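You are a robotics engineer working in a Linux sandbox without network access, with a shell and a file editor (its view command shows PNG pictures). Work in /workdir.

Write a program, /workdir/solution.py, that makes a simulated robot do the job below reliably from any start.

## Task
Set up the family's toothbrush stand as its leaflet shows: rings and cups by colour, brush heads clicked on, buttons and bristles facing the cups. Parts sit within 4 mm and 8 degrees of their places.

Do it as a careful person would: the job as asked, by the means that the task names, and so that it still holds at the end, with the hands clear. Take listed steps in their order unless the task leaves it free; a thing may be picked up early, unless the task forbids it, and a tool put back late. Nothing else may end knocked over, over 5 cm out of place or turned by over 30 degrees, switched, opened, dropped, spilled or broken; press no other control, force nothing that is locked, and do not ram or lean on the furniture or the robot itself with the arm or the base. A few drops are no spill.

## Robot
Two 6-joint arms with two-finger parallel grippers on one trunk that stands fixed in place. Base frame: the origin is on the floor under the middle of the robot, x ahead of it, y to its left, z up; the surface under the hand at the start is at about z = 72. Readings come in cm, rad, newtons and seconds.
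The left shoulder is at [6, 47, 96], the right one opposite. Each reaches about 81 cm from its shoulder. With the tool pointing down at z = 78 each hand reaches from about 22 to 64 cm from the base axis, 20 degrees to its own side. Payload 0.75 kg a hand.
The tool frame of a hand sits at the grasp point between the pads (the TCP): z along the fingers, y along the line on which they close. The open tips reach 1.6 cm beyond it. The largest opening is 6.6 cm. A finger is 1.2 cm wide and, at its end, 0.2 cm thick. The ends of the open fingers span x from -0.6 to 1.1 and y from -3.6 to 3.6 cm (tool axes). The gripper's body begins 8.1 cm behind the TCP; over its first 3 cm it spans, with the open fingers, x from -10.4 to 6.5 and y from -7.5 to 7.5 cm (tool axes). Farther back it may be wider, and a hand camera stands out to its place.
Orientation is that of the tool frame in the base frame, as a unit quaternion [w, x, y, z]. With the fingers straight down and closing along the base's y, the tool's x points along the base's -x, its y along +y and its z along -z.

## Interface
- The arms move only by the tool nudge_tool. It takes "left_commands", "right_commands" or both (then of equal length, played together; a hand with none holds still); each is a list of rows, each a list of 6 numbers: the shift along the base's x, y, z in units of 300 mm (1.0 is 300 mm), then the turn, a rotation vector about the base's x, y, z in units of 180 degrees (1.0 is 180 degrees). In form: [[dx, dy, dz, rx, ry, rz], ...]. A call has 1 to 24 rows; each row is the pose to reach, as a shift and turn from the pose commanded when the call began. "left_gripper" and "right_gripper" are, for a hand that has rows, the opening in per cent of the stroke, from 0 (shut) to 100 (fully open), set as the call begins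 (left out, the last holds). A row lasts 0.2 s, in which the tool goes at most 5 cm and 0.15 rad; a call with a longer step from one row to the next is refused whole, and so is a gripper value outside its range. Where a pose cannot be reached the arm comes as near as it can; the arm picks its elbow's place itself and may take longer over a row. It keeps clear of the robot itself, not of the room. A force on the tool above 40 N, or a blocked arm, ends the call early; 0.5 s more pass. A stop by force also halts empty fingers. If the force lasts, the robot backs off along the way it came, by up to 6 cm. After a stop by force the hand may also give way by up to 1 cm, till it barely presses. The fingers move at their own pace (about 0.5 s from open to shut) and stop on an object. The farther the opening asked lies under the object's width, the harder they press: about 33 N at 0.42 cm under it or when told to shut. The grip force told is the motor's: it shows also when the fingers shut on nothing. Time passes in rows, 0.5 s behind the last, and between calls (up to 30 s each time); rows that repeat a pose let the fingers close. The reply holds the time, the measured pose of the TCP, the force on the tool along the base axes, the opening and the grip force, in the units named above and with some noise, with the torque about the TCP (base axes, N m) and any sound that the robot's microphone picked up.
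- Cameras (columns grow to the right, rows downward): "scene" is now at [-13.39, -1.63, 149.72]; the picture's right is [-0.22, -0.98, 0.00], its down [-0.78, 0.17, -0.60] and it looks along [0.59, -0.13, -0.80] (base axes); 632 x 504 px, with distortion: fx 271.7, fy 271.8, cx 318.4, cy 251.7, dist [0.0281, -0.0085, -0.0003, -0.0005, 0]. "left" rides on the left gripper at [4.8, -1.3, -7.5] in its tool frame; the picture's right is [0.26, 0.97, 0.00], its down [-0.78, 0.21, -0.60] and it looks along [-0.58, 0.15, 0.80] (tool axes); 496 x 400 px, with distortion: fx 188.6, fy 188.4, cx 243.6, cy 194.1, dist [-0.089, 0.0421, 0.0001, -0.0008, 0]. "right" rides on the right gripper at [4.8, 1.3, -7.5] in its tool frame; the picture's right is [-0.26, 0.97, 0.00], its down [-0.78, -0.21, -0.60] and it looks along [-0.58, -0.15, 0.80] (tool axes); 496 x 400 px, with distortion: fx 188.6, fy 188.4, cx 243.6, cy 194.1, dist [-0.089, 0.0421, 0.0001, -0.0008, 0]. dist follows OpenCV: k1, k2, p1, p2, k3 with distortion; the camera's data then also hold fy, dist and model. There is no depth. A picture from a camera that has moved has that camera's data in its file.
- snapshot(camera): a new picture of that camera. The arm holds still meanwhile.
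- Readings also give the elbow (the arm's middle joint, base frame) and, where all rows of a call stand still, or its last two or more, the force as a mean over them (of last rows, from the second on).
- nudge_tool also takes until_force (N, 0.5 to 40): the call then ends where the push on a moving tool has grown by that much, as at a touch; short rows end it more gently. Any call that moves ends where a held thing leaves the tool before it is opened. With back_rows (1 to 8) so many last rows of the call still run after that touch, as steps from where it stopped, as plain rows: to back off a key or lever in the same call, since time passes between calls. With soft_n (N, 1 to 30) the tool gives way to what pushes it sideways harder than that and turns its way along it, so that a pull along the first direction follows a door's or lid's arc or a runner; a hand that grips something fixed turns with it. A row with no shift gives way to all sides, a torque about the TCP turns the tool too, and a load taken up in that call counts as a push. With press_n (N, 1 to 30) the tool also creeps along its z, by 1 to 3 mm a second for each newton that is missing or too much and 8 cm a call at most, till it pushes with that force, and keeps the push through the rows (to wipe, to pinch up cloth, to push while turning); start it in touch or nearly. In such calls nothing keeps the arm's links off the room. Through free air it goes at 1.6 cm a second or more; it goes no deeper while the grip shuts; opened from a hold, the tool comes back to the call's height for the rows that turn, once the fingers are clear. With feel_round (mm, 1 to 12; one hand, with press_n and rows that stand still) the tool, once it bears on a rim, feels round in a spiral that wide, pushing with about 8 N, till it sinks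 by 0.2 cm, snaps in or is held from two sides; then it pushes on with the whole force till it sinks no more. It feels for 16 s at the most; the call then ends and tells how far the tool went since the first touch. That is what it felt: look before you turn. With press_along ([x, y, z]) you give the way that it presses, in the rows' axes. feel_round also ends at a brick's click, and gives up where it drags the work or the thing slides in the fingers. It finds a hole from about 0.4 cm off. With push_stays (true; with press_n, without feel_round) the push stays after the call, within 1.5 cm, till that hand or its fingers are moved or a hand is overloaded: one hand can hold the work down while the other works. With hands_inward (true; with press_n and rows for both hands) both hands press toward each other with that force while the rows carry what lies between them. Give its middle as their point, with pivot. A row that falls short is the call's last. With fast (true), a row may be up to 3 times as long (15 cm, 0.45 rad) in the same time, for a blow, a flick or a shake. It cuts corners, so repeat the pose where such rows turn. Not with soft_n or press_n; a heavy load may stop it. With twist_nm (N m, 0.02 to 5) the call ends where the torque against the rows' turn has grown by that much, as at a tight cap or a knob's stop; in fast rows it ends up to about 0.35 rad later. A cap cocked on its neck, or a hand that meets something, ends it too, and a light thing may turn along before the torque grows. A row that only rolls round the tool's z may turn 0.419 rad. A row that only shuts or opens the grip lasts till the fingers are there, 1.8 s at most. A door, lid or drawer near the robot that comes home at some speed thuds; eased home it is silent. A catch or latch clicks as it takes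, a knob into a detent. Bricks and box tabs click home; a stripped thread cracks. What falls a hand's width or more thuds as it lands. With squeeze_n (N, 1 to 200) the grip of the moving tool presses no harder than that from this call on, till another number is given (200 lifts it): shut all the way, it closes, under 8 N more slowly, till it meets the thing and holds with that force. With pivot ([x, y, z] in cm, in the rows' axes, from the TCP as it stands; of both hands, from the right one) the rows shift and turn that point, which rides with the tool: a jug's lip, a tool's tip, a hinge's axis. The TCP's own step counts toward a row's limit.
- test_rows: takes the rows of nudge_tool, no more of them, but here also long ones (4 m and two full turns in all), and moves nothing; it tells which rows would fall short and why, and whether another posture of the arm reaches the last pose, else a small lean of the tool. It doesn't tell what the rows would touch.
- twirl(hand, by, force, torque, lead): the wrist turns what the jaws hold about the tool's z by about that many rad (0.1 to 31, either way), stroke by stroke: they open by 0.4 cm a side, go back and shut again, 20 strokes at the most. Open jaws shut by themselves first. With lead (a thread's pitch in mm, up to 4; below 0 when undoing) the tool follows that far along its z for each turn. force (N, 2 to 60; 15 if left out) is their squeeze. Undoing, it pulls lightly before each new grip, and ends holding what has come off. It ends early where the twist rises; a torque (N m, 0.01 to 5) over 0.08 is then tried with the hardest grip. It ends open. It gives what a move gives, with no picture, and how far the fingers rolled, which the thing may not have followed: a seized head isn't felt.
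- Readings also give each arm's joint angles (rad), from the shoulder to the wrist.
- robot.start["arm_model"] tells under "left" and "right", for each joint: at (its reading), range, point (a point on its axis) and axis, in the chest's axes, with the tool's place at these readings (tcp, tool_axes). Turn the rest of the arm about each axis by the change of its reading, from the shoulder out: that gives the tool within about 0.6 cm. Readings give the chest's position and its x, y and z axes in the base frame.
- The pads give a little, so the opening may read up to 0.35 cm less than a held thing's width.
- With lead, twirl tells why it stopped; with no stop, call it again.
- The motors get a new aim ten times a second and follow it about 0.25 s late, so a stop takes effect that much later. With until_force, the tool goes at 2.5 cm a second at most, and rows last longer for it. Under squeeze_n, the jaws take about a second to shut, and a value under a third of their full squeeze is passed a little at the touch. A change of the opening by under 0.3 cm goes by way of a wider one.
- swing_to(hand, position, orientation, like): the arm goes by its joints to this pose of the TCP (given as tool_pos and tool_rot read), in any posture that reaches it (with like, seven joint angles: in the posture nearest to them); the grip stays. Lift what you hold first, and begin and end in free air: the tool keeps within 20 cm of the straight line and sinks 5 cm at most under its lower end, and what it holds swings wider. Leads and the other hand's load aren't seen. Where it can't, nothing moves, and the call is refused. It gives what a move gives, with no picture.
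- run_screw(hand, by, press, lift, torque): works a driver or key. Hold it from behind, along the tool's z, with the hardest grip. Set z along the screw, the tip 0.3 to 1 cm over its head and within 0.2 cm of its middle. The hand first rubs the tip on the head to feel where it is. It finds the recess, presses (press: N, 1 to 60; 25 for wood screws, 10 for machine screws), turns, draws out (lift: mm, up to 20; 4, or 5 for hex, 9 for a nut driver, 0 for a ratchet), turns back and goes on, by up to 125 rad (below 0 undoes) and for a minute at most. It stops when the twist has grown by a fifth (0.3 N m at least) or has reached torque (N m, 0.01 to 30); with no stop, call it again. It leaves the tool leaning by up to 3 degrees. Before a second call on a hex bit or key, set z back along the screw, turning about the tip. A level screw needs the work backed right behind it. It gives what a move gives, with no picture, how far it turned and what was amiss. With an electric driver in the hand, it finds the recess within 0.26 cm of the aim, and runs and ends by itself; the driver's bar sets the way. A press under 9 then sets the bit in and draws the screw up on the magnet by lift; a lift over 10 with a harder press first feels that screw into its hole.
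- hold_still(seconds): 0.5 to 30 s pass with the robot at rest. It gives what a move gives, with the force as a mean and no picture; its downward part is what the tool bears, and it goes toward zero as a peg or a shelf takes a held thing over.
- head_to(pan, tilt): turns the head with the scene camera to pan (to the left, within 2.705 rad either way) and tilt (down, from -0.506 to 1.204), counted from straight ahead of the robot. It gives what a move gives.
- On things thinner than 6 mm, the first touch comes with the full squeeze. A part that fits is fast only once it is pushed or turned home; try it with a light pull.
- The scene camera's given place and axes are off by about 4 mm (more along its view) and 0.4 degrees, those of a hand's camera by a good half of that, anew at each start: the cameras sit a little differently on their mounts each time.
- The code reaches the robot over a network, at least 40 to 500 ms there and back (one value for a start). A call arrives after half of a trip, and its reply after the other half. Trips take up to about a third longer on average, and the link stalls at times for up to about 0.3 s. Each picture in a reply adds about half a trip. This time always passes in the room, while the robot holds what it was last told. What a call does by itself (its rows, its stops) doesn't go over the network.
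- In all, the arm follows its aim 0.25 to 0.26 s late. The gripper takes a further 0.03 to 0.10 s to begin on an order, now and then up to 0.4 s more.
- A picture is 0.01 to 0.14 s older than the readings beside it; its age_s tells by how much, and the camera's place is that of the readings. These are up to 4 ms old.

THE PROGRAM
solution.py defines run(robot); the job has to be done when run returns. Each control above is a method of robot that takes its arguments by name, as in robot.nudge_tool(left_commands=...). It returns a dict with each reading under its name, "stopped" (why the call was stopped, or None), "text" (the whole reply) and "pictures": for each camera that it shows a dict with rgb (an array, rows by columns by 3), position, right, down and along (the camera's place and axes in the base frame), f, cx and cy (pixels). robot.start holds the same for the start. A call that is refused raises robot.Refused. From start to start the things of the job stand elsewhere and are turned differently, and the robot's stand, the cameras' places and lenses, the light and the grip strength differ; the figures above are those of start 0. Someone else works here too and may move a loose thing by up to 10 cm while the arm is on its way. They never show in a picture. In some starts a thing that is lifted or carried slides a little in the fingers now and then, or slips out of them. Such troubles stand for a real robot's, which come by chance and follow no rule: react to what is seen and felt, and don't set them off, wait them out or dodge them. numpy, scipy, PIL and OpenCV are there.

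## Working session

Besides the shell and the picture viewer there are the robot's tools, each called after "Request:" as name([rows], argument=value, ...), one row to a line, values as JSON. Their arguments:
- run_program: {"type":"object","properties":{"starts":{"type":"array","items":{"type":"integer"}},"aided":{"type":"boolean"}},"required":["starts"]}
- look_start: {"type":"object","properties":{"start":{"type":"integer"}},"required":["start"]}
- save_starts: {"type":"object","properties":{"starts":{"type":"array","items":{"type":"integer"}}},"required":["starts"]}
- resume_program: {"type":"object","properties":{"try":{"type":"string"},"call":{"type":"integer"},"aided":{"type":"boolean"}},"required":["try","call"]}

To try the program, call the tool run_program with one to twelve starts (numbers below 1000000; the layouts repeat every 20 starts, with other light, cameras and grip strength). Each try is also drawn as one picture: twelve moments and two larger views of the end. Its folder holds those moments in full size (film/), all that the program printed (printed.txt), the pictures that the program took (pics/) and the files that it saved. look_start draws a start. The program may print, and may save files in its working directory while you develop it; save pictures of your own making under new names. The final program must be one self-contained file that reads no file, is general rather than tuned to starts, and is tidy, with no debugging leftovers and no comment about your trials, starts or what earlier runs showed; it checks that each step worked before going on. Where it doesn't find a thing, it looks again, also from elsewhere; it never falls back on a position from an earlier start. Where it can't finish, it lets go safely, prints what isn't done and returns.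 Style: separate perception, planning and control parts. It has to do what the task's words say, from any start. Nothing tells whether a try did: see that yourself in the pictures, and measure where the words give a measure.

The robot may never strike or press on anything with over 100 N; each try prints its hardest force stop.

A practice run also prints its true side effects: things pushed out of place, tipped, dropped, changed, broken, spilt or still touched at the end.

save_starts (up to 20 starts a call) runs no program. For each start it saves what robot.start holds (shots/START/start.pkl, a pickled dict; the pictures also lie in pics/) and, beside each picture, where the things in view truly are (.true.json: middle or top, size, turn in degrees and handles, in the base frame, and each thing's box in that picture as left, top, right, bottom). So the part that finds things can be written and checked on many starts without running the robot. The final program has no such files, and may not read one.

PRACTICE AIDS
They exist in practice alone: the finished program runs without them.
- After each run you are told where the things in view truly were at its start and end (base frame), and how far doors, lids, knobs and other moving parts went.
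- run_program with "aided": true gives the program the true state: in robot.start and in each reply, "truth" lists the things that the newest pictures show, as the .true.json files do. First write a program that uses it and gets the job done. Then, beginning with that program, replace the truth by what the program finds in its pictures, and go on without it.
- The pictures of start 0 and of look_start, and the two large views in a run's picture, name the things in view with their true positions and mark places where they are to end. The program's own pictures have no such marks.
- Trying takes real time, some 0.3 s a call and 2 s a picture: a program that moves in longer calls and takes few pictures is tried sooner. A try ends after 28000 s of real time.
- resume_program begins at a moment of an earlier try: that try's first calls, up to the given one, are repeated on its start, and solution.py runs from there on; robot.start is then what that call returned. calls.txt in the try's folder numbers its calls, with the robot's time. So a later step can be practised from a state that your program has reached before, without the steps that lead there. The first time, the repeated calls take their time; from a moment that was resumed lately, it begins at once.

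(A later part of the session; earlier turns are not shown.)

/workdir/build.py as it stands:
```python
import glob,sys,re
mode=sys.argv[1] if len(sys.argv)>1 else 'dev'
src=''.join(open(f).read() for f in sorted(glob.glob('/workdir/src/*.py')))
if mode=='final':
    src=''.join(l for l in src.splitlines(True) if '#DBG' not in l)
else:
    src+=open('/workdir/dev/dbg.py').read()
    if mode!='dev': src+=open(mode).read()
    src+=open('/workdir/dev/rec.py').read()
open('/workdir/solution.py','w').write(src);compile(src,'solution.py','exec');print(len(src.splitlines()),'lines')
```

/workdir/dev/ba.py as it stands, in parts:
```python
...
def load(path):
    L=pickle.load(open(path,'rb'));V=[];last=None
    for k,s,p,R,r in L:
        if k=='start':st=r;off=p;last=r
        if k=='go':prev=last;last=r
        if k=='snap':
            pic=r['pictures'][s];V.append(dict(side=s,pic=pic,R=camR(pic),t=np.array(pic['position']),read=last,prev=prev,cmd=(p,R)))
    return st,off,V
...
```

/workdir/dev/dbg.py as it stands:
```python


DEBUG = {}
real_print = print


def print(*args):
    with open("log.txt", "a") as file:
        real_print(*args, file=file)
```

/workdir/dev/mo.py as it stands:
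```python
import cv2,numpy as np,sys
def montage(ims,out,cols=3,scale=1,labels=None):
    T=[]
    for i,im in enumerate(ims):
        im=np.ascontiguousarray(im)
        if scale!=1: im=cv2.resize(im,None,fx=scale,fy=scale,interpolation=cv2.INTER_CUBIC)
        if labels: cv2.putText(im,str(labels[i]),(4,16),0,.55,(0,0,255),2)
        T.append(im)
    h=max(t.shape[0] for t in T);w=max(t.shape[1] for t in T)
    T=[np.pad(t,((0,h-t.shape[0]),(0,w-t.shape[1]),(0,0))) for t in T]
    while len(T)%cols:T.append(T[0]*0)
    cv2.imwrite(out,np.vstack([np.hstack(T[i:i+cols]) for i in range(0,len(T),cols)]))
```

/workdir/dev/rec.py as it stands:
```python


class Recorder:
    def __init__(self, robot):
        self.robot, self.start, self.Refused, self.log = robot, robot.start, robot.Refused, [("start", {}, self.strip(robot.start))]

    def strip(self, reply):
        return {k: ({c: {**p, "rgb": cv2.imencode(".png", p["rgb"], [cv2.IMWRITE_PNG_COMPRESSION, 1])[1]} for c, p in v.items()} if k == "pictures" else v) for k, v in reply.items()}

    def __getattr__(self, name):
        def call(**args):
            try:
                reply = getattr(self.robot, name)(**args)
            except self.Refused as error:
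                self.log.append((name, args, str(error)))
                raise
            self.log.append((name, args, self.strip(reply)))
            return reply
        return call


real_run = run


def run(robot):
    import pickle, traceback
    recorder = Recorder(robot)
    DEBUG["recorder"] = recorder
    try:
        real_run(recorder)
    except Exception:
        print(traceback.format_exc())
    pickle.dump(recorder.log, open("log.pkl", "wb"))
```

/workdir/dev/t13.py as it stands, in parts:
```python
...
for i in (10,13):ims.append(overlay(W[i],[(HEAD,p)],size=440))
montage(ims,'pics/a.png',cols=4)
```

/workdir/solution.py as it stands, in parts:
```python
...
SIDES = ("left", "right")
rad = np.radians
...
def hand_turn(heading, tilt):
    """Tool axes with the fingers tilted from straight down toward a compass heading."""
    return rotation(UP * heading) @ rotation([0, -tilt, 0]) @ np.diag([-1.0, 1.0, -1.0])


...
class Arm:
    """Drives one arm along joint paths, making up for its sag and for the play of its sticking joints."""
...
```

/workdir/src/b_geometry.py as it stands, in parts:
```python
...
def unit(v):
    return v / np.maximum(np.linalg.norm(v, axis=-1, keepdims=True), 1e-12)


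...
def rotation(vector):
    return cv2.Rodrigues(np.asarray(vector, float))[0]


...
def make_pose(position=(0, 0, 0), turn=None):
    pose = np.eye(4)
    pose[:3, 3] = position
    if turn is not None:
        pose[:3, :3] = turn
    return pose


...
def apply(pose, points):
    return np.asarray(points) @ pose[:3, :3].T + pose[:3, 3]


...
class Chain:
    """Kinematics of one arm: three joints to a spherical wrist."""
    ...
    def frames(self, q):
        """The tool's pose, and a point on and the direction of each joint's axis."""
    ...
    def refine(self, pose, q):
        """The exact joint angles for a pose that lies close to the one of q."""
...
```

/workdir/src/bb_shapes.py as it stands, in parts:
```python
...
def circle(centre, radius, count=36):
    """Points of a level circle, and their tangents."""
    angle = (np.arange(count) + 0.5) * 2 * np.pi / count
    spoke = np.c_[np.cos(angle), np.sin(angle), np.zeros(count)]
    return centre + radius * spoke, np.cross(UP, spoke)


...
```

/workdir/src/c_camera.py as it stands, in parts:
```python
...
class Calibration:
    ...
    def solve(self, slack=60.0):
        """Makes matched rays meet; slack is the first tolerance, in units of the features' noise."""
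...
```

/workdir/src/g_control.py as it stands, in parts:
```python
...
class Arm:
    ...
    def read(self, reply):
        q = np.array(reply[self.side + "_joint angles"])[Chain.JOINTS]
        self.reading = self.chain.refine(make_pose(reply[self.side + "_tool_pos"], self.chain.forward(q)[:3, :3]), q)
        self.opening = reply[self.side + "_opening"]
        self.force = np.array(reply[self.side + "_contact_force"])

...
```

```bash
cd /workdir; cat > dev/t10.py <<'E'
exec(open('/workdir/dev/lib.py').read())
model,D=pickle.load(open(f'/workdir/runs/006_start0/id.pkl','rb'))
s='left';ch=Chain(model[s],make_pose([0,0,96.]))
for tag,poses,r in D[151:184]:
    p,R=poses[s][-1];T=make_pose(p,R);qc=ch.solve(T);q=np.array(r[s+'_joint angles'])[Chain.JOINTS]
    print('%-8s'%tag,r['t'],((qc-q)*1000).round(0),((np.array(r[s+'_tool_pos'])-p)*10).round(1),r[s+'_contact_force'])
print()
for tag,poses,r in D[126:151]+D[26:51]:
    p,R=poses[s][-1];T=make_pose(p,R);qc=ch.solve(T);q=np.array(r[s+'_joint angles'])[Chain.JOINTS]
    print('%-8s'%tag,(qc*1000).round(0),((qc-q)*1000).round(0))
E
export OMP_NUM_THREADS=1 OPENBLAS_NUM_THREADS=1; python3 dev/t10.py
```

```text
ret      145.7 [  7.  -8.  -1. -27.   9.  31.] [ 1.1  1.1 -5.6] [4.4, -2.9, 1.8]
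hold     149.4 [  7.  -8.  -5. -27.   9.  29.] [ 0.7  1.2 -6.1] [4.1, -2.3, 1.0]
hold     153.1 [  7.  -8.  -5. -25.   9.  29.] [ 0.2  1.  -6.4] [2.0, -1.9, 1.4]
hold     156.8 [  7.  -8.  -6. -25.   9.  29.] [ 0.   1.  -6.7] [2.6, -1.6, 0.0]
ret      158.6 [ -0. -24.   2. -24.   4.  21.] [ -1.   -2.8 -13. ] [6.7, -5.9, -0.5]
dither2  164.1 [  4. -12. -13. -27.   7.  26.] [ -2.6   0.9 -12.2] [-1.2, 0.5, -1.2]
ret      165.8 [  5. -22.   2. -27.  11.  31.] [  1.5  -0.5 -12.7] [4.9, -4.1, -1.6]
dither4  171.3 [  4. -12.  -8. -27.   7.  28.] [ -1.5   0.6 -10.6] [-0.6, 1.0, -0.8]
ret      173.1 [  2.   2. -13. -24.   9.  21.] [-3.2 -0.5 -4.3] [-6.2, 4.5, -1.1]
hold     176.8 [  2.  -0. -12. -24.   9.  21.] [-2.7 -0.7 -3.9] [-5.2, 3.2, 0.7]
hold     180.6 [  2.  -0. -10. -25.   9.  21.] [-2.2 -0.8 -3.7] [-3.0, 2.2, 0.1]
hold     184.3 [  2.  -1.  -8. -25.   9.  21.] [-1.9 -0.9 -3.7] [-2.6, 2.3, 0.0]
ret      186.0 [ -0.   2. -17. -24.  11.  21.] [-3.7 -0.6 -4.9] [-5.5, 4.5, 0.1]
dither2  191.5 [  5.  -8.  -6. -27.   7.  29.] [-0.7  0.4 -7.1] [1.7, -1.1, -0.3]
ret      193.2 [  4.  -6. -17. -25.   9.  22.] [ -3.5   0.9 -10.8] [-3.5, 2.2, -1.5]
dither4  198.8 [  5.  -6.  -8. -29.   7.  29.] [-1.3  0.6 -7.5] [2.5, -1.6, -0.4]
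ret      200.5 [  9.  -5. -13. -32.   5.  38.] [-1.3  3.3 -9.1] [-3.2, 2.7, -2.4]
hold     204.2 [  9.  -5. -12. -32.   5.  38.] [-1.   2.8 -8. ] [-1.5, 1.9, -1.0]
hold     207.9 [  9.  -5. -10. -32.   5.  36.] [-0.7  2.6 -7.3] [-0.1, 0.8, 0.0]
hold     211.7 [  9.  -5. -10. -32.   5.  36.] [-0.5  2.4 -6.8] [0.0, 0.2, 0.4]
ret      213.4 [  9. -17.  -6. -27.   7.  31.] [  0.5   2.1 -12.8] [6.7, -5.2, -0.7]
dither2  219.0 [  5. -10. -10. -27.   7.  29.] [ -1.6   1.3 -10.4] [-2.6, 2.9, -2.1]
ret      220.7 [  7. -24.   6. -27.   7.  29.] [  2.1  -0.1 -12.4] [6.9, -3.6, -0.9]
dither4  226.2 [  4. -15. -10. -27.   9.  28.] [ -1.6   0.7 -12.3] [1.3, 0.0, -1.6]
ret      227.9 [  4.   4. -17. -25.   7.  22.] [-3.2  0.9 -4.1] [-6.8, 4.4, -1.0]
hold     231.6 [  4.   2. -13. -25.   7.  24.] [-2.7  0.7 -4.1] [-4.8, 2.5, -0.4]
hold     235.3 [  4.   2. -12. -27.   7.  24.] [-2.2  0.5 -3.9] [-4.5, 2.2, -0.5]
hold     239.1 [  4.  -0. -12. -27.   7.  24.] [-1.8  0.4 -3.8] [-3.4, 1.7, -0.2]
ret      240.8 [  2.   2. -15. -25.  11.  22.] [-3.   0.1 -4.5] [-4.8, 4.7, -1.4]
dither2  246.4 [  7.  -3.  -5. -34.   4.  35.] [-0.6  1.2 -4.4] [-1.3, 0.6, 0.1]
ret      248.1 [ 12. -13.   1. -38.   2.  42.] [ 1.5  2.4 -8.7] [4.8, -4.4, 0.1]
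dither4  253.6 [  5. -12.  -5. -36.   2.  35.] [-1.3  0.  -9.8] [-0.2, -0.4, -1.6]
go       257.3 [ 13.  -3.   7. -12.  -1.  16.] [3.6 0.6 0.8] [4.5, -4.5, -1.1]

st5      [ 655.  464. 1442. -272.  567.  406.] [  2.  -9. -15. -36.   8.  39.]
st5      [ 657.  464. 1441. -283.  570.  423.] [  4.  -9. -13. -35.   3.  36.]
st5      [ 659.  465. 1440. -294.  573.  439.] [  6.  -8. -14. -46.   6.  52.]
st5      [ 661.  466. 1438. -304.  577.  456.] [  8.  -7. -11. -37.   3.  37.]
st5      [ 663.  467. 1437. -315.  580.  472.] [ 10.  -6. -12. -43.   6.  44.]
st5      [ 665.  468. 1435. -325.  584.  488.] [ 11.  -5. -14. -28.   5.  36.]
st5      [ 668.  469. 1434. -335.  587.  504.] [ 10.  -4. -13. -23.   6.  26.]
st5      [ 665.  468. 1435. -325.  584.  488.] [  7.  -5.  -8. -27.  -1.  20.]
st5      [ 663.  467. 1437. -315.  580.  472.] [  5.  -6.  -5. -20.   1.  18.]
st5      [ 661.  466. 1438. -304.  577.  456.] [  3.  -7.  -4. -37.  -2.  37.]
st5      [ 659.  465. 1440. -294.  573.  439.] [  1.  -8.  -2. -29.  -6.  20.]
st5      [ 657.  464. 1441. -283.  570.  423.] [ -1.  -9.  -1. -26.   6.  27.]
st5      [ 655.  464. 1442. -272.  567.  406.] [ -3.  -9.   0. -19.   5.  12.]
st5      [ 653.  463. 1444. -261.  564.  389.] [ -3. -10.   1. -20.   2.  15.]
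st5      [ 651.  462. 1445. -250.  561.  372.] [ -2. -11.   2. -23.  -1.  21.]
st5      [ 649.  462. 1446. -239.  558.  355.] [  1. -11.   3. -38.  -1.  36.]
st5      [ 646.  461. 1447. -227.  556.  337.] [  0. -12.   4. -44.  -3.  42.]
st5      [ 644.  460. 1448. -216.  553.  320.] [ -2. -13.   5. -31.   1.  29.]
st5      [ 642.  460. 1449. -204.  551.  302.] [ -2. -13.   6. -22.  -2.  18.]
st5      [ 640.  459. 1450. -192.  549.  284.] [ -2. -12.   5. -26.  -4.  24.]
st5      [ 638.  459. 1451. -180.  547.  266.] [  1. -12.   6. -42.  -3.  37.]
st5      [ 642.  460. 1449. -204.  551.  302.] [  5. -11.   4. -40.   3.  45.]
st5      [ 646.  461. 1447. -227.  556.  337.] [  9. -10.  -0. -37.   6.  40.]
st5      [ 651.  462. 1445. -250.  561.  372.] [ 12.  -9.  -2. -37.   1.  47.]
st5      [ 653.  463. 1444. -261.  564.  389.] [  9.  -8.  -3. -29.   4.  31.]
st1      [ 649.  459. 1450. -258.  561.  385.] [ -2.  -0. -11. -28.   4.  29.]
st1      [ 646.  455. 1457. -256.  557.  380.] [ -2.  -4.  -4. -31.   0.  29.]
st1      [ 643.  451. 1463. -253.  554.  375.] [ -1.  -8.   2. -31.  -1.  28.]
st1      [ 639.  447. 1469. -250.  551.  370.] [ -2. -12.   8. -32.  -2.  30.]
st1      [ 636.  443. 1476. -247.  548.  366.] [ -1. -16.  12. -32.  -4.  31.]
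st1      [ 632.  440. 1482. -244.  545.  361.] [ -2. -19.   7. -31.  -1.  31.]
st1      [ 629.  436. 1488. -241.  541.  356.] [  1. -23.   8. -32.  -4.  33.]
st1      [ 632.  440. 1482. -244.  545.  361.] [  4. -19.  -0. -35.   2.  38.]
st1      [ 636.  443. 1476. -247.  548.  366.] [  8. -16.  -6. -36.   2.  41.]
st1      [ 639.  447. 1469. -250.  551.  370.] [ 11. -10. -11. -35.   5.  40.]
st1      [ 643.  451. 1463. -253.  554.  375.] [ 13.  -6. -17. -35.   6.  40.]
st1      [ 646.  455. 1457. -256.  557.  380.] [ 12.  -2. -13. -34.   4.  40.]
st1      [ 649.  459. 1450. -258.  561.  385.] [ 12.  -0. -14. -35.   4.  41.]
st1      [ 653.  463. 1444. -261.  564.  389.] [ 11.   4. -17. -32.   5.  36.]
st1      [ 656.  467. 1437. -264.  567.  394.] [  8.   4. -17. -30.   7.  34.]
st1      [ 659.  471. 1430. -266.  571.  398.] [ 10.   3. -13. -30.   4.  37.]
st1      [ 663.  475. 1424. -269.  574.  402.] [ 10.   4. -11. -32.   2.  35.]
st1      [ 666.  479. 1417. -271.  578.  406.] [ 12.   3. -11. -32.   4.  36.]
st1      [ 669.  483. 1410. -274.  581.  411.] [ 11.   1.  -9. -31.   2.  37.]
st1      [ 673.  487. 1403. -276.  585.  415.] [ 12.   4. -16. -30.   6.  35.]
st1      [ 676.  491. 1396. -279.  588.  419.] [ 11.   2. -16. -31.   5.  35.]
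st1      [ 669.  483. 1410. -274.  581.  411.] [  2.  -6.   0. -30.  -2.  29.]
st1      [ 663.  475. 1424. -269.  574.  402.] [ -0. -14.   5. -30.  -2.  28.]
st1      [ 656.  467. 1437. -264.  567.  394.] [ -2. -22.   2. -28.   0.  27.]
st1      [ 653.  463. 1444. -261.  564.  389.] [ -0. -24.   4. -29.   0.  28.]
```

```bash
cd /workdir; cat > dev/t10.py <<'E'
exec(open('/workdir/dev/lib.py').read())
def plot(series,out,W=1500,H=170):
    ims=[]
    for name,ys in series:
        im=np.full((H,W,3),255,np.uint8);lo=min(y.min() for y in ys);hi=max(y.max() for y in ys)
        for y,c in zip(ys,[(0,0,255),(255,0,0),(0,160,0),(0,0,0)]):
            P=np.c_[np.linspace(5,W-5,len(y)),H-5-(y-lo)/(hi-lo)*(H-10)].astype(np.int32);cv2.polylines(im,[P],False,c,1,cv2.LINE_AA)
            for p in P:cv2.circle(im,tuple(p),2,c,-1)
        cv2.putText(im,'%s %.1f..%.1f'%(name,lo,hi),(5,15),0,.5,(0,0,0));im[-1]=0;ims.append(im)
    cv2.imwrite(out,np.vstack(ims))
S={}
for n in (0,5):
    model,D=pickle.load(open(f'/workdir/runs/006_start{n}/id.pkl','rb'))
    s='left';ch=Chain(model[s],make_pose([0,0,96.]));Q=[];C=[]
    for tag,poses,r in D[1:151]:
        p,R=poses[s][-1];T=make_pose(p,R);C.append(ch.solve(T));Q.append(np.array(r[s+'_joint angles'])[Chain.JOINTS])
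    S[n]=(np.array(C)-np.array(Q))*1000
plot([('q%d'%(j+1),[S[0][:,j]-S[0][:,j].mean(),S[5][:,j]-S[5][:,j].mean()]) for j in range(6)],'pics/a.png')
E
export OMP_NUM_THREADS=1 OPENBLAS_NUM_THREADS=1; python3 dev/t10.py; sed -n '/^def plot/,/imwrite/p' dev/t10.py >> dev/lib.py
```

```text
(no output)
```

View /workdir/pics/a.png

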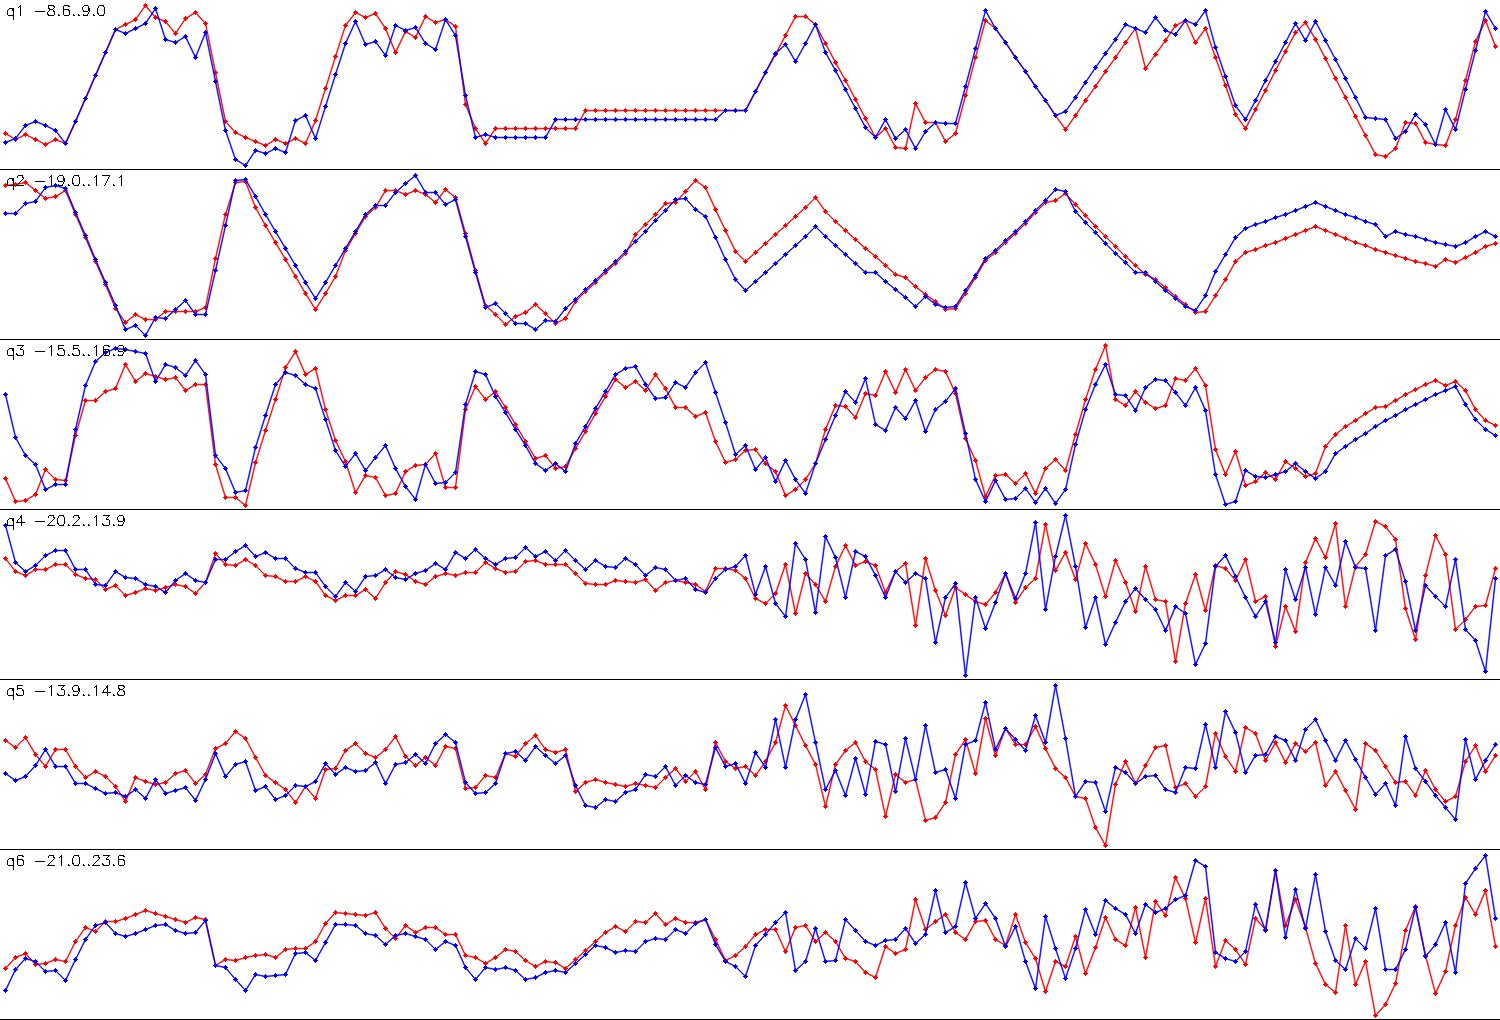

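```bash
cd /workdir
cat > dev/exp2.py <<'E'

def run(robot):
    import pickle
    arms={s:Arm(s,robot.start) for s in SIDES}
    T={'left':make_pose([57,13,93],hand_turn(rad(-15),rad(40))),'right':make_pose([57,-13,93],hand_turn(rad(15),rad(40)))}
    for s in SIDES:
        quat=np.roll(Rotation.from_matrix(T[s][:3,:3]).as_quat(),1)
        robot.swing_to(hand=s,position=list(map(float,T[s][:3,3])),orientation=list(map(float,quat)),like=list(map(float,robot.start[s+'_joint angles'])))
    D=[]
    def call(tag,rows,**kw):
        rows=[[float(x) for x in np.array(r,float)/np.repeat([30,np.pi],3)] for r in rows]
        r=robot.nudge_tool(left_commands=rows,right_commands=rows,**kw)
        D.append((tag,{s:(r[s+'_tool_pos'],r[s+'_tool_rot'],r[s+'_joint angles']) for s in SIDES},r['t']))
    e=np.eye(6)
    for d in (0,.002,.02,.1):
        for k in range(12):call('shift %g'%d,[e[2]*d*(-1)**k])
    for d in (1e-5,3e-4,1.5e-3,5e-3):
        for k in range(12):call('turn %g'%d,[e[4]*d*(-1)**k])
    for k in range(12):call('ret 2',[(e[2]-e[0])*2]*2+[e[0]*0])
    for k in range(12):call('ret 2 hold',[(e[2]-e[0])*2]*2+[e[0]*0]*4)
    for k in range(12):call('ret 2 slow',[(e[2]-e[0])*x for x in (2,2,1.5,1,.7,.5,.3,.2,.1,0)])
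    for k in range(12):call('ret turn',[e[4]*.05]*2+[e[0]*0])
    for k in range(12):call('ret turn hold',[e[4]*.05]*2+[e[0]*0]*4)
    for k in range(12):
        call('out',[e[4]*.05]);call('back',[-e[4]*.05]);call('zero',[e[0]*0]);call('tiny',[e[2]*.002*(-1)**k])
    pickle.dump(D,open('d.pkl','wb'))
E
python3 build.py dev/exp2.py
```

```text
727 lines
```

Request:
run_program(starts=[2])

```text
start 2: the program ran to its end; ended at 227 s after 206 calls; force stops 0; side effects: none; picture: runs/009_start2/film.png
truly, at the start (base frame, cm): toothbrush handle middle [57.5, 22.0, 80.1], turned -65.0 degrees; blue name ring middle [30.5, -2.2, 73.3], turned -15.0 degrees; blue rinsing cup middle [40.8, -26.4, 76.8], turned 163.0 degrees; toothbrush handle middle [57.5, -20.5, 80.1], turned -130.0 degrees; pink name ring middle [31.5, 10.0, 73.3], turned -90.0 degrees; pink rinsing cup middle [31.9, 16.9, 76.8], turned 151.0 degrees; toothbrush handle middle [52.0, 27.2, 80.1], turned -105.0 degrees; green name ring middle [29.8, -7.9, 73.3], turned -168.0 degrees; green rinsing cup middle [40.8, 26.9, 76.8], turned 76.0 degrees; toothbrush handle middle [52.0, -25.2, 80.1], turned -35.0 degrees; yellow name ring middle [34.2, 4.3, 73.3], turned -62.0 degrees; yellow rinsing cup middle [31.3, -14.9, 76.8], turned -95.0 degrees; orange toothpaste tube middle [39.4, -41.3, 78.3], turned -81.0 degrees; brush head middle [38.3, 11.6, 76.7], turned -120.0 degrees; brush head middle [38.3, 4.4, 76.7], turned -70.0 degrees; brush head middle [38.4, -2.7, 76.7], turned -40.0 degrees
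truly, at the end (base frame, cm): toothbrush handle middle [57.5, 22.0, 80.1], turned -65.0 degrees; blue name ring middle [30.5, -2.2, 73.3], turned -15.0 degrees; blue rinsing cup middle [40.8, -26.4, 76.8], turned 163.0 degrees; toothbrush handle middle [57.5, -20.5, 80.1], turned -130.0 degrees; pink name ring middle [31.5, 10.0, 73.3], turned -90.0 degrees; pink rinsing cup middle [31.9, 16.9, 76.8], turned 151.0 degrees; toothbrush handle middle [52.0, 27.2, 80.1], turned -105.0 degrees; green name ring middle [29.8, -7.9, 73.3], turned -168.0 degrees; green rinsing cup middle [40.8, 26.9, 76.8], turned 76.0 degrees; toothbrush handle middle [52.0, -25.2, 80.1], turned -35.0 degrees; yellow name ring middle [34.2, 4.3, 73.3], turned -62.0 degrees; yellow rinsing cup middle [31.3, -14.9, 76.8], turned -95.0 degrees; orange toothpaste tube middle [39.4, -41.3, 78.3], turned -81.0 degrees; brush head middle [38.3, 11.6, 76.7], turned -120.0 degrees; brush head middle [38.3, 4.4, 76.7], turned -70.0 degrees; brush head middle [38.4, -2.7, 76.7], turned -40.0 degrees
```

```bash
cd /workdir; cat > dev/t15.py <<'E'
exec(open('/workdir/dev/lib.py').read())
D=pickle.load(open('runs/009_start2/d.pkl','rb'))
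S=[]
for s in SIDES:
    P=np.array([d[1][s][0] for d in D])*10;R=Rotation.from_quat(np.roll([d[1][s][1] for d in D],-1,axis=1));r=(R*R[5].inv()).as_rotvec()*1000
    r[-48::4,1]-=50
    S.append((P-P[5],r))
tags=[d[0] for d in D]
for t in dict.fromkeys(tags):
    k=np.array([x==t for x in tags]);print('%-14s'%t,*['%s %s |'%(P[k][1:].std(0).round(2),r[k][1:].std(0).round(1)) for P,r in S])
plot([('xyz'[j]+' mm',[P[:,j] for P,r in S]) for j in range(3)]+[('r'+'xyz'[j],[r[:,j] for P,r in S]) for j in range(3)],'pics/a.png')
E
export OMP_NUM_THREADS=1 OPENBLAS_NUM_THREADS=1; python3 dev/t15.py
```

```text
shift 0        [0.13 0.3  0.55] [0.7 1.3 0.6] | [0.22 0.22 0.13] [0.4 1.  1. ] |
shift 0.002    [0.09 0.14 0.35] [1.1 0.8 0.7] | [0.05 0.14 0.05] [0. 0. 0.] |
shift 0.02     [0.1  0.05 0.24] [0.9 0.7 0.3] | [0.06 0.13 0.18] [0.3 0.6 0.7] |
shift 0.1      [0.08 0.09 0.12] [1.2 0.9 0.7] | [0.   0.12 0.05] [0.7 0.1 0.4] |
turn 1e-05     [0.05 0.07 0.11] [0.5 0.1 1. ] | [0.   0.07 0.06] [0.9 0.1 0.3] |
turn 0.0003    [0.14 0.05 0.2 ] [0. 0. 0.] | [0.1  0.03 0.25] [0. 0. 0.] |
turn 0.0015    [0.06 0.06 0.08] [0. 0. 0.] | [0.06 0.   0.05] [0. 0. 0.] |
turn 0.005     [0.12 0.04 0.06] [0. 0. 0.] | [0.12 0.   0.08] [0. 0. 0.] |
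ret 2          [0.64 0.79 0.78] [0.3 0.5 0.6] | [0.65 0.74 0.95] [0.9 1.  1.1] |
ret 2 hold     [0.89 0.64 0.99] [0.  0.3 0.1] | [0.92 0.95 0.82] [0.3 0.2 1. ] |
ret 2 slow     [0.27 0.44 0.32] [0.9 0.1 0.3] | [0.55 0.38 0.28] [0.8 0.5 0.2] |
ret turn       [0.51 0.46 0.95] [1.8 1.8 2.7] | [0.41 0.59 1.23] [1.7 2.2 2. ] |
ret turn hold  [0.45 0.4  0.65] [2.4 2.4 2.1] | [0.49 0.69 0.92] [2.9 1.4 3.8] |
out            [0.55 0.37 1.08] [2.1 2.5 3.8] | [0.35 0.43 0.46] [2.  2.  2.9] |
back           [0.54 0.42 1.26] [2.2 1.6 2.1] | [0.45 0.32 0.7 ] [2.4 2.3 2.2] |
zero           [0.56 0.55 1.12] [2.5 2.3 1.6] | [0.47 0.32 0.75] [2.2 2.4 2.2] |
tiny           [0.55 0.55 1.14] [2.6 2.1 1.7] | [0.47 0.31 0.73] [2.1 2.6 2.3] |
```

View /workdir/pics/a.png

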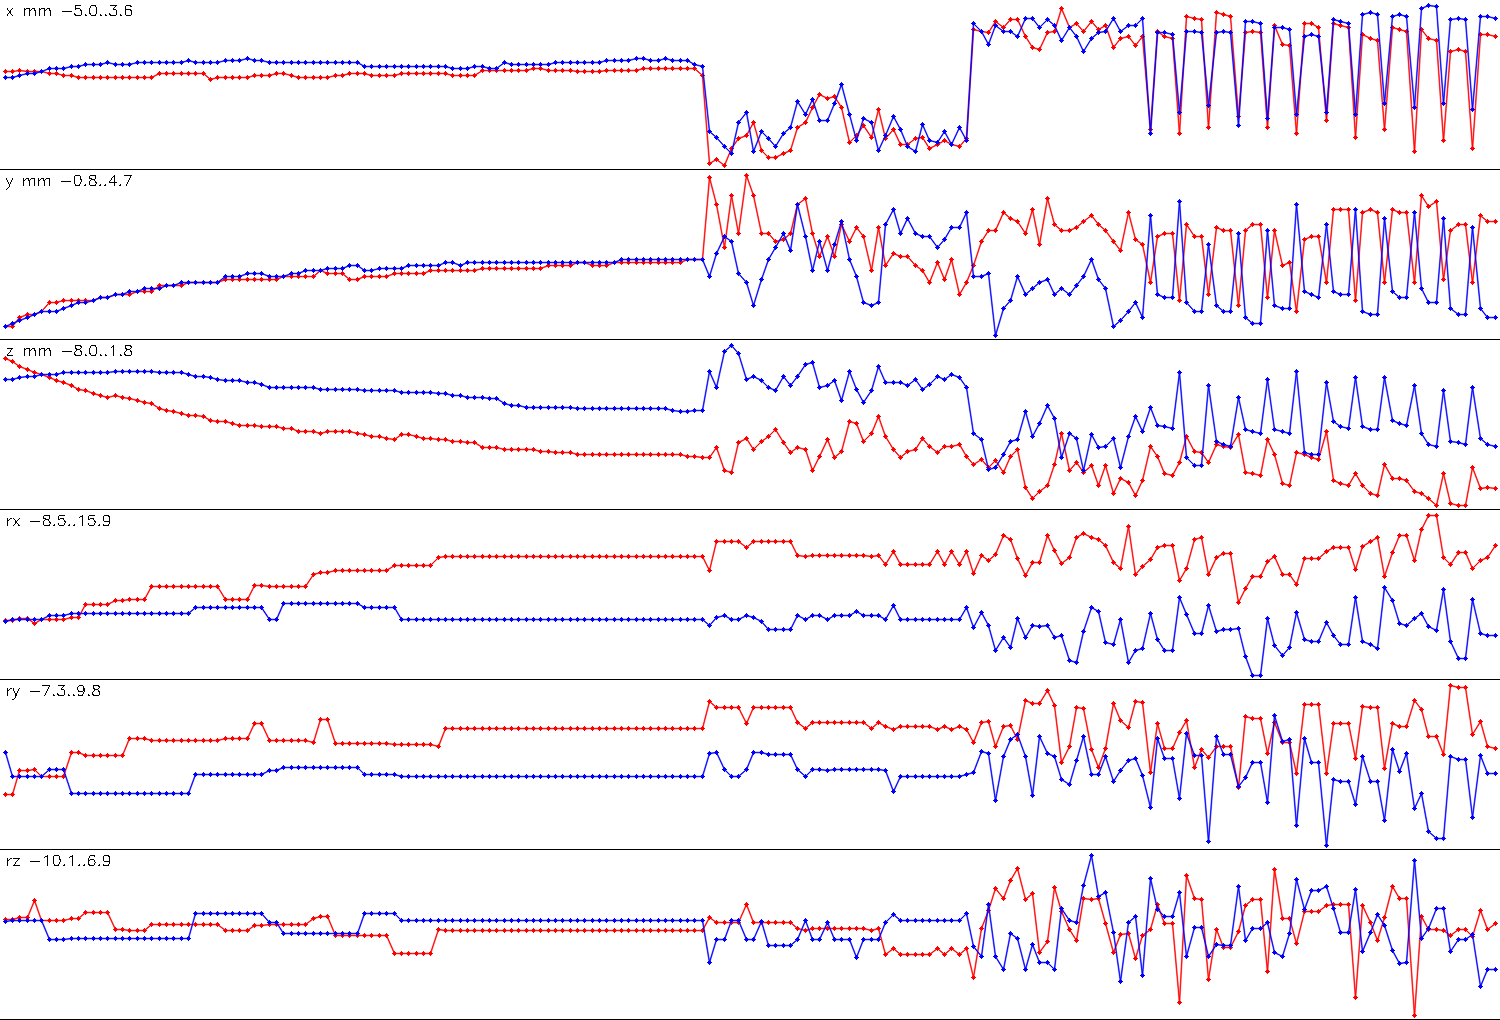

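```bash
cd /workdir; python3 - <<'E'
s=open('dev/exp2.py').read()
a=s.index("    for d in (0,.002");b=s.index("    pickle.dump")
s=s[:a]+"""    u=unit(np.array([1,0,1,0,0,0.]));w=unit(np.array([0,0,0,0,1,.6]))
    sg=1
    for name,v,sizes in (('s',u,((.04,1),(.09,1),(.14,1),(.25,1),(.04,8),(.09,6),(.2,3))),('t',w,((.002,1),(.004,1),(.006,1),(.009,1),(.002,8),(.004,6),(.009,3)))):
        for d,n in sizes:
            sg=-sg
            big=1.2 if name=='s' else .06
            call('lead',[v*sg*big*(i+1)/6 for i in range(6)])
            for k in range(11):call('%s %g x%d'%(name,d,n),[v*sg*d*(i+1) for i in range(n)])
"""+s[b:]
open('dev/exp2.py','w').write(s)
E
python3 build.py dev/exp2.py
```

```text
724 lines
```

Request:
run_program(starts=[2])

```text
start 2: the program ran to its end; ended at 218 s after 170 calls; force stops 0; side effects: none; picture: runs/010_start2/film.png
truly, at the start (base frame, cm): toothbrush handle middle [57.5, 22.0, 80.1], turned -65.0 degrees; blue name ring middle [30.5, -2.2, 73.3], turned -15.0 degrees; blue rinsing cup middle [40.8, -26.4, 76.8], turned 163.0 degrees; toothbrush handle middle [57.5, -20.5, 80.1], turned -130.0 degrees; pink name ring middle [31.5, 10.0, 73.3], turned -90.0 degrees; pink rinsing cup middle [31.9, 16.9, 76.8], turned 151.0 degrees; toothbrush handle middle [52.0, 27.2, 80.1], turned -105.0 degrees; green name ring middle [29.8, -7.9, 73.3], turned -168.0 degrees; green rinsing cup middle [40.8, 26.9, 76.8], turned 76.0 degrees; toothbrush handle middle [52.0, -25.2, 80.1], turned -35.0 degrees; yellow name ring middle [34.2, 4.3, 73.3], turned -62.0 degrees; yellow rinsing cup middle [31.3, -14.9, 76.8], turned -95.0 degrees; orange toothpaste tube middle [39.4, -41.3, 78.3], turned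 -81.0 degrees; brush head middle [38.3, 11.6, 76.7], turned -120.0 degrees; brush head middle [38.3, 4.4, 76.7], turned -70.0 degrees; brush head middle [38.4, -2.7, 76.7], turned -40.0 degrees
truly, at the end (base frame, cm): toothbrush handle middle [57.5, 22.0, 80.1], turned -65.0 degrees; blue name ring middle [30.5, -2.2, 73.3], turned -15.0 degrees; blue rinsing cup middle [40.8, -26.4, 76.8], turned 163.0 degrees; toothbrush handle middle [57.5, -20.5, 80.1], turned -130.0 degrees; pink name ring middle [31.5, 10.0, 73.3], turned -90.0 degrees; pink rinsing cup middle [31.9, 16.9, 76.8], turned 151.0 degrees; toothbrush handle middle [52.0, 27.2, 80.1], turned -105.0 degrees; green name ring middle [29.8, -7.9, 73.3], turned -168.0 degrees; green rinsing cup middle [40.8, 26.9, 76.8], turned 76.0 degrees; toothbrush handle middle [52.0, -25.2, 80.1], turned -35.0 degrees; yellow name ring middle [34.2, 4.3, 73.3], turned -62.0 degrees; yellow rinsing cup middle [31.3, -14.9, 76.8], turned -95.0 degrees; orange toothpaste tube middle [39.4, -41.3, 78.3], turned -81.0 degrees; brush head middle [38.3, 11.6, 76.7], turned -120.0 degrees; brush head middle [38.3, 4.4, 76.7], turned -70.0 degrees; brush head middle [38.4, -2.7, 76.7], turned -40.0 degrees
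```

```bash
cd /workdir; cat > dev/t15.py <<'E'
exec(open('/workdir/dev/lib.py').read())
D=pickle.load(open('runs/010_start2/d.pkl','rb'))
tags=[d[0] for d in D];S=[]
for t in dict.fromkeys(tags):
    if t=='lead':continue
    out=[];res=[]
    for s in SIDES:
        E=[d[1][s] for d in D if d[0]==t][2:]
        P=np.array([e[0] for e in E])*10;R=Rotation.from_quat(np.roll([e[1] for e in E],-1,axis=1));r=(R*R[0].inv()).as_rotvec()*1000
        X=np.c_[P,r];A=np.vander(np.arange(len(X)),3);e=X-A@np.linalg.lstsq(A,X,rcond=None)[0];sd=np.sqrt((e**2).sum(0)/(len(X)-3))
        out.append('%s %s'%(sd[:3].round(2),sd[3:].round(1)))
    print('%-12s'%t,*['%-36s'%o for o in out])
E
export OMP_NUM_THREADS=1 OPENBLAS_NUM_THREADS=1; python3 dev/t15.py
```

```text
s 0.04 x1    [0.17 0.19 0.39] [1.  0.9 1.1]       [0.4  0.32 0.7 ] [0.2 1.1 0.7]      
s 0.09 x1    [0.39 0.34 0.33] [0.6 0.6 1.1]       [0.26 0.2  0.45] [1.2 0.5 0.9]      
s 0.14 x1    [0.3  0.33 0.57] [1.1 0.8 1.1]       [0.23 0.64 0.56] [1.3 1.5 1. ]      
s 0.25 x1    [0.3  0.51 0.48] [0.9 0.7 1. ]       [0.3  0.29 0.47] [1.3 1.6 0.9]      
s 0.04 x8    [0.21 0.43 0.47] [0.9 0.9 1.1]       [0.29 0.3  0.39] [1.  0.7 1.1]      
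s 0.09 x6    [0.26 0.33 0.32] [0.6 1.  0.3]       [0.38 0.6  0.3 ] [1.3 0.6 0.7]      
s 0.2 x3     [0.44 0.4  0.49] [0.9 0.8 0.9]       [0.4  0.48 0.25] [1.  0.7 0.7]      
t 0.002 x1   [0.21 0.09 0.49] [0.8 1.3 2.7]       [0.3  0.19 0.32] [0.9 3.1 2.6]      
t 0.004 x1   [0.26 0.27 0.53] [0.7 2.6 2.8]       [0.3  0.37 0.32] [1.5 3.4 2.3]      
t 0.006 x1   [0.45 0.31 0.68] [2.3 2.8 4.1]       [0.49 0.29 0.42] [0.5 3.4 3.4]      
t 0.009 x1   [0.33 0.21 0.56] [2.2 2.8 1.8]       [0.39 0.35 0.48] [1.6 1.1 2. ]      
t 0.002 x8   [0.19 0.42 0.55] [1.2 2.7 2.9]       [0.22 0.41 0.79] [2.  2.6 2.3]      
t 0.004 x6   [0.56 0.45 0.45] [2.4 1.4 3.9]       [0.39 0.68 0.71] [1.4 4.2 1.4]      
t 0.009 x3   [0.39 0.32 0.44] [1.7 2.3 2.1]       [0.36 0.42 0.87] [1.3 3.8 1.6]      
```

```bash
cd /workdir; cat >> dev/lib.py <<'E'
def load(path):
    L=pickle.load(open(path+'/log.pkl','rb'))
    for name,args,r in L:
        if isinstance(r,dict):
            for p in r.get('pictures',{}).values():p['rgb']=cv2.imdecode(p['rgb'],1)
    return L
E
cat > dev/t16.py <<'E'
exec(open('/workdir/dev/lib.py').read())
import glob
X=[];Y=[];Wy=[]
for path in glob.glob('runs/00[78]_*'):
    L=load(path);arms={s:Arm(s,L[0][2]) for s in SIDES};C={};last={}
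    for name,args,r in L[1:]:
        if not isinstance(r,dict):continue
        if name=='swing_to':C[args['hand']]=make_pose(args['position'],Rotation.from_quat(np.roll(args['orientation'],-1)).as_matrix())
        if name=='nudge_tool':
            for s,a in arms.items():
                rows=np.array(args[s+'_commands'])*np.repeat([30,np.pi],3);a.read(r)
                P=[make_pose(C[s][:3,3]+d[:3],rotation(d[3:])@C[s][:3,:3]) for d in rows[-2:]];C[s]=P[-1]
                q0,q1=[a.chain.refine(p,a.reading) for p in P];way=np.sign(np.round(q0-q1,4))
                if np.abs(q0-q1).max()>.02:continue
                T,pts,ax=a.chain.frames(a.reading)
                M=[np.cross(ax,p-pts)[:,2]*(np.arange(6)<k) for p,k in ((pts[2],2),(pts[4],4),(apply(T,[-2,0,-11]),6))]
                X.append(np.array(M).T);Y.append(q0-a.reading);Wy.append(way)
X=np.array(X);Y=np.array(Y)*1000;Wy=np.array(Wy)
for j in range(6):
    k=Wy[:,j]!=0
    for A in (np.c_[X[k,j],Wy[k,j]],np.c_[X[k,j]@[1,1,1],Wy[k,j]]):
        c=np.linalg.lstsq(A,Y[k,j],rcond=1e-6)[0];print(j+1,c,'res',(A@c-Y[k,j]).std().round(2),k.sum())
E
export OMP_NUM_THREADS=1 OPENBLAS_NUM_THREADS=1; python3 dev/t16.py
```

```text
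1 [0.   0.   0.   4.31] res 1.91 277
1 [0.   4.31] res 1.91 277
2 [ 0.464 -0.226  0.426 11.762] res 2.57 267
2 [ 0.17  11.379] res 2.88 267
3 [0.    0.136 0.2   8.28 ] res 3.22 275
3 [0.171 8.274] res 3.23 275
4 [ 0.    67.938  0.801  2.306] res 5.28 259
4 [0.789 2.305] res 5.28 259
5 [ 0.    -0.     0.428  1.943] res 3.42 248
5 [0.428 1.943] res 3.42 248
6 [ 0.    -0.    -5.178  3.754] res 5.34 281
6 [-5.178  3.754] res 5.34 281
```

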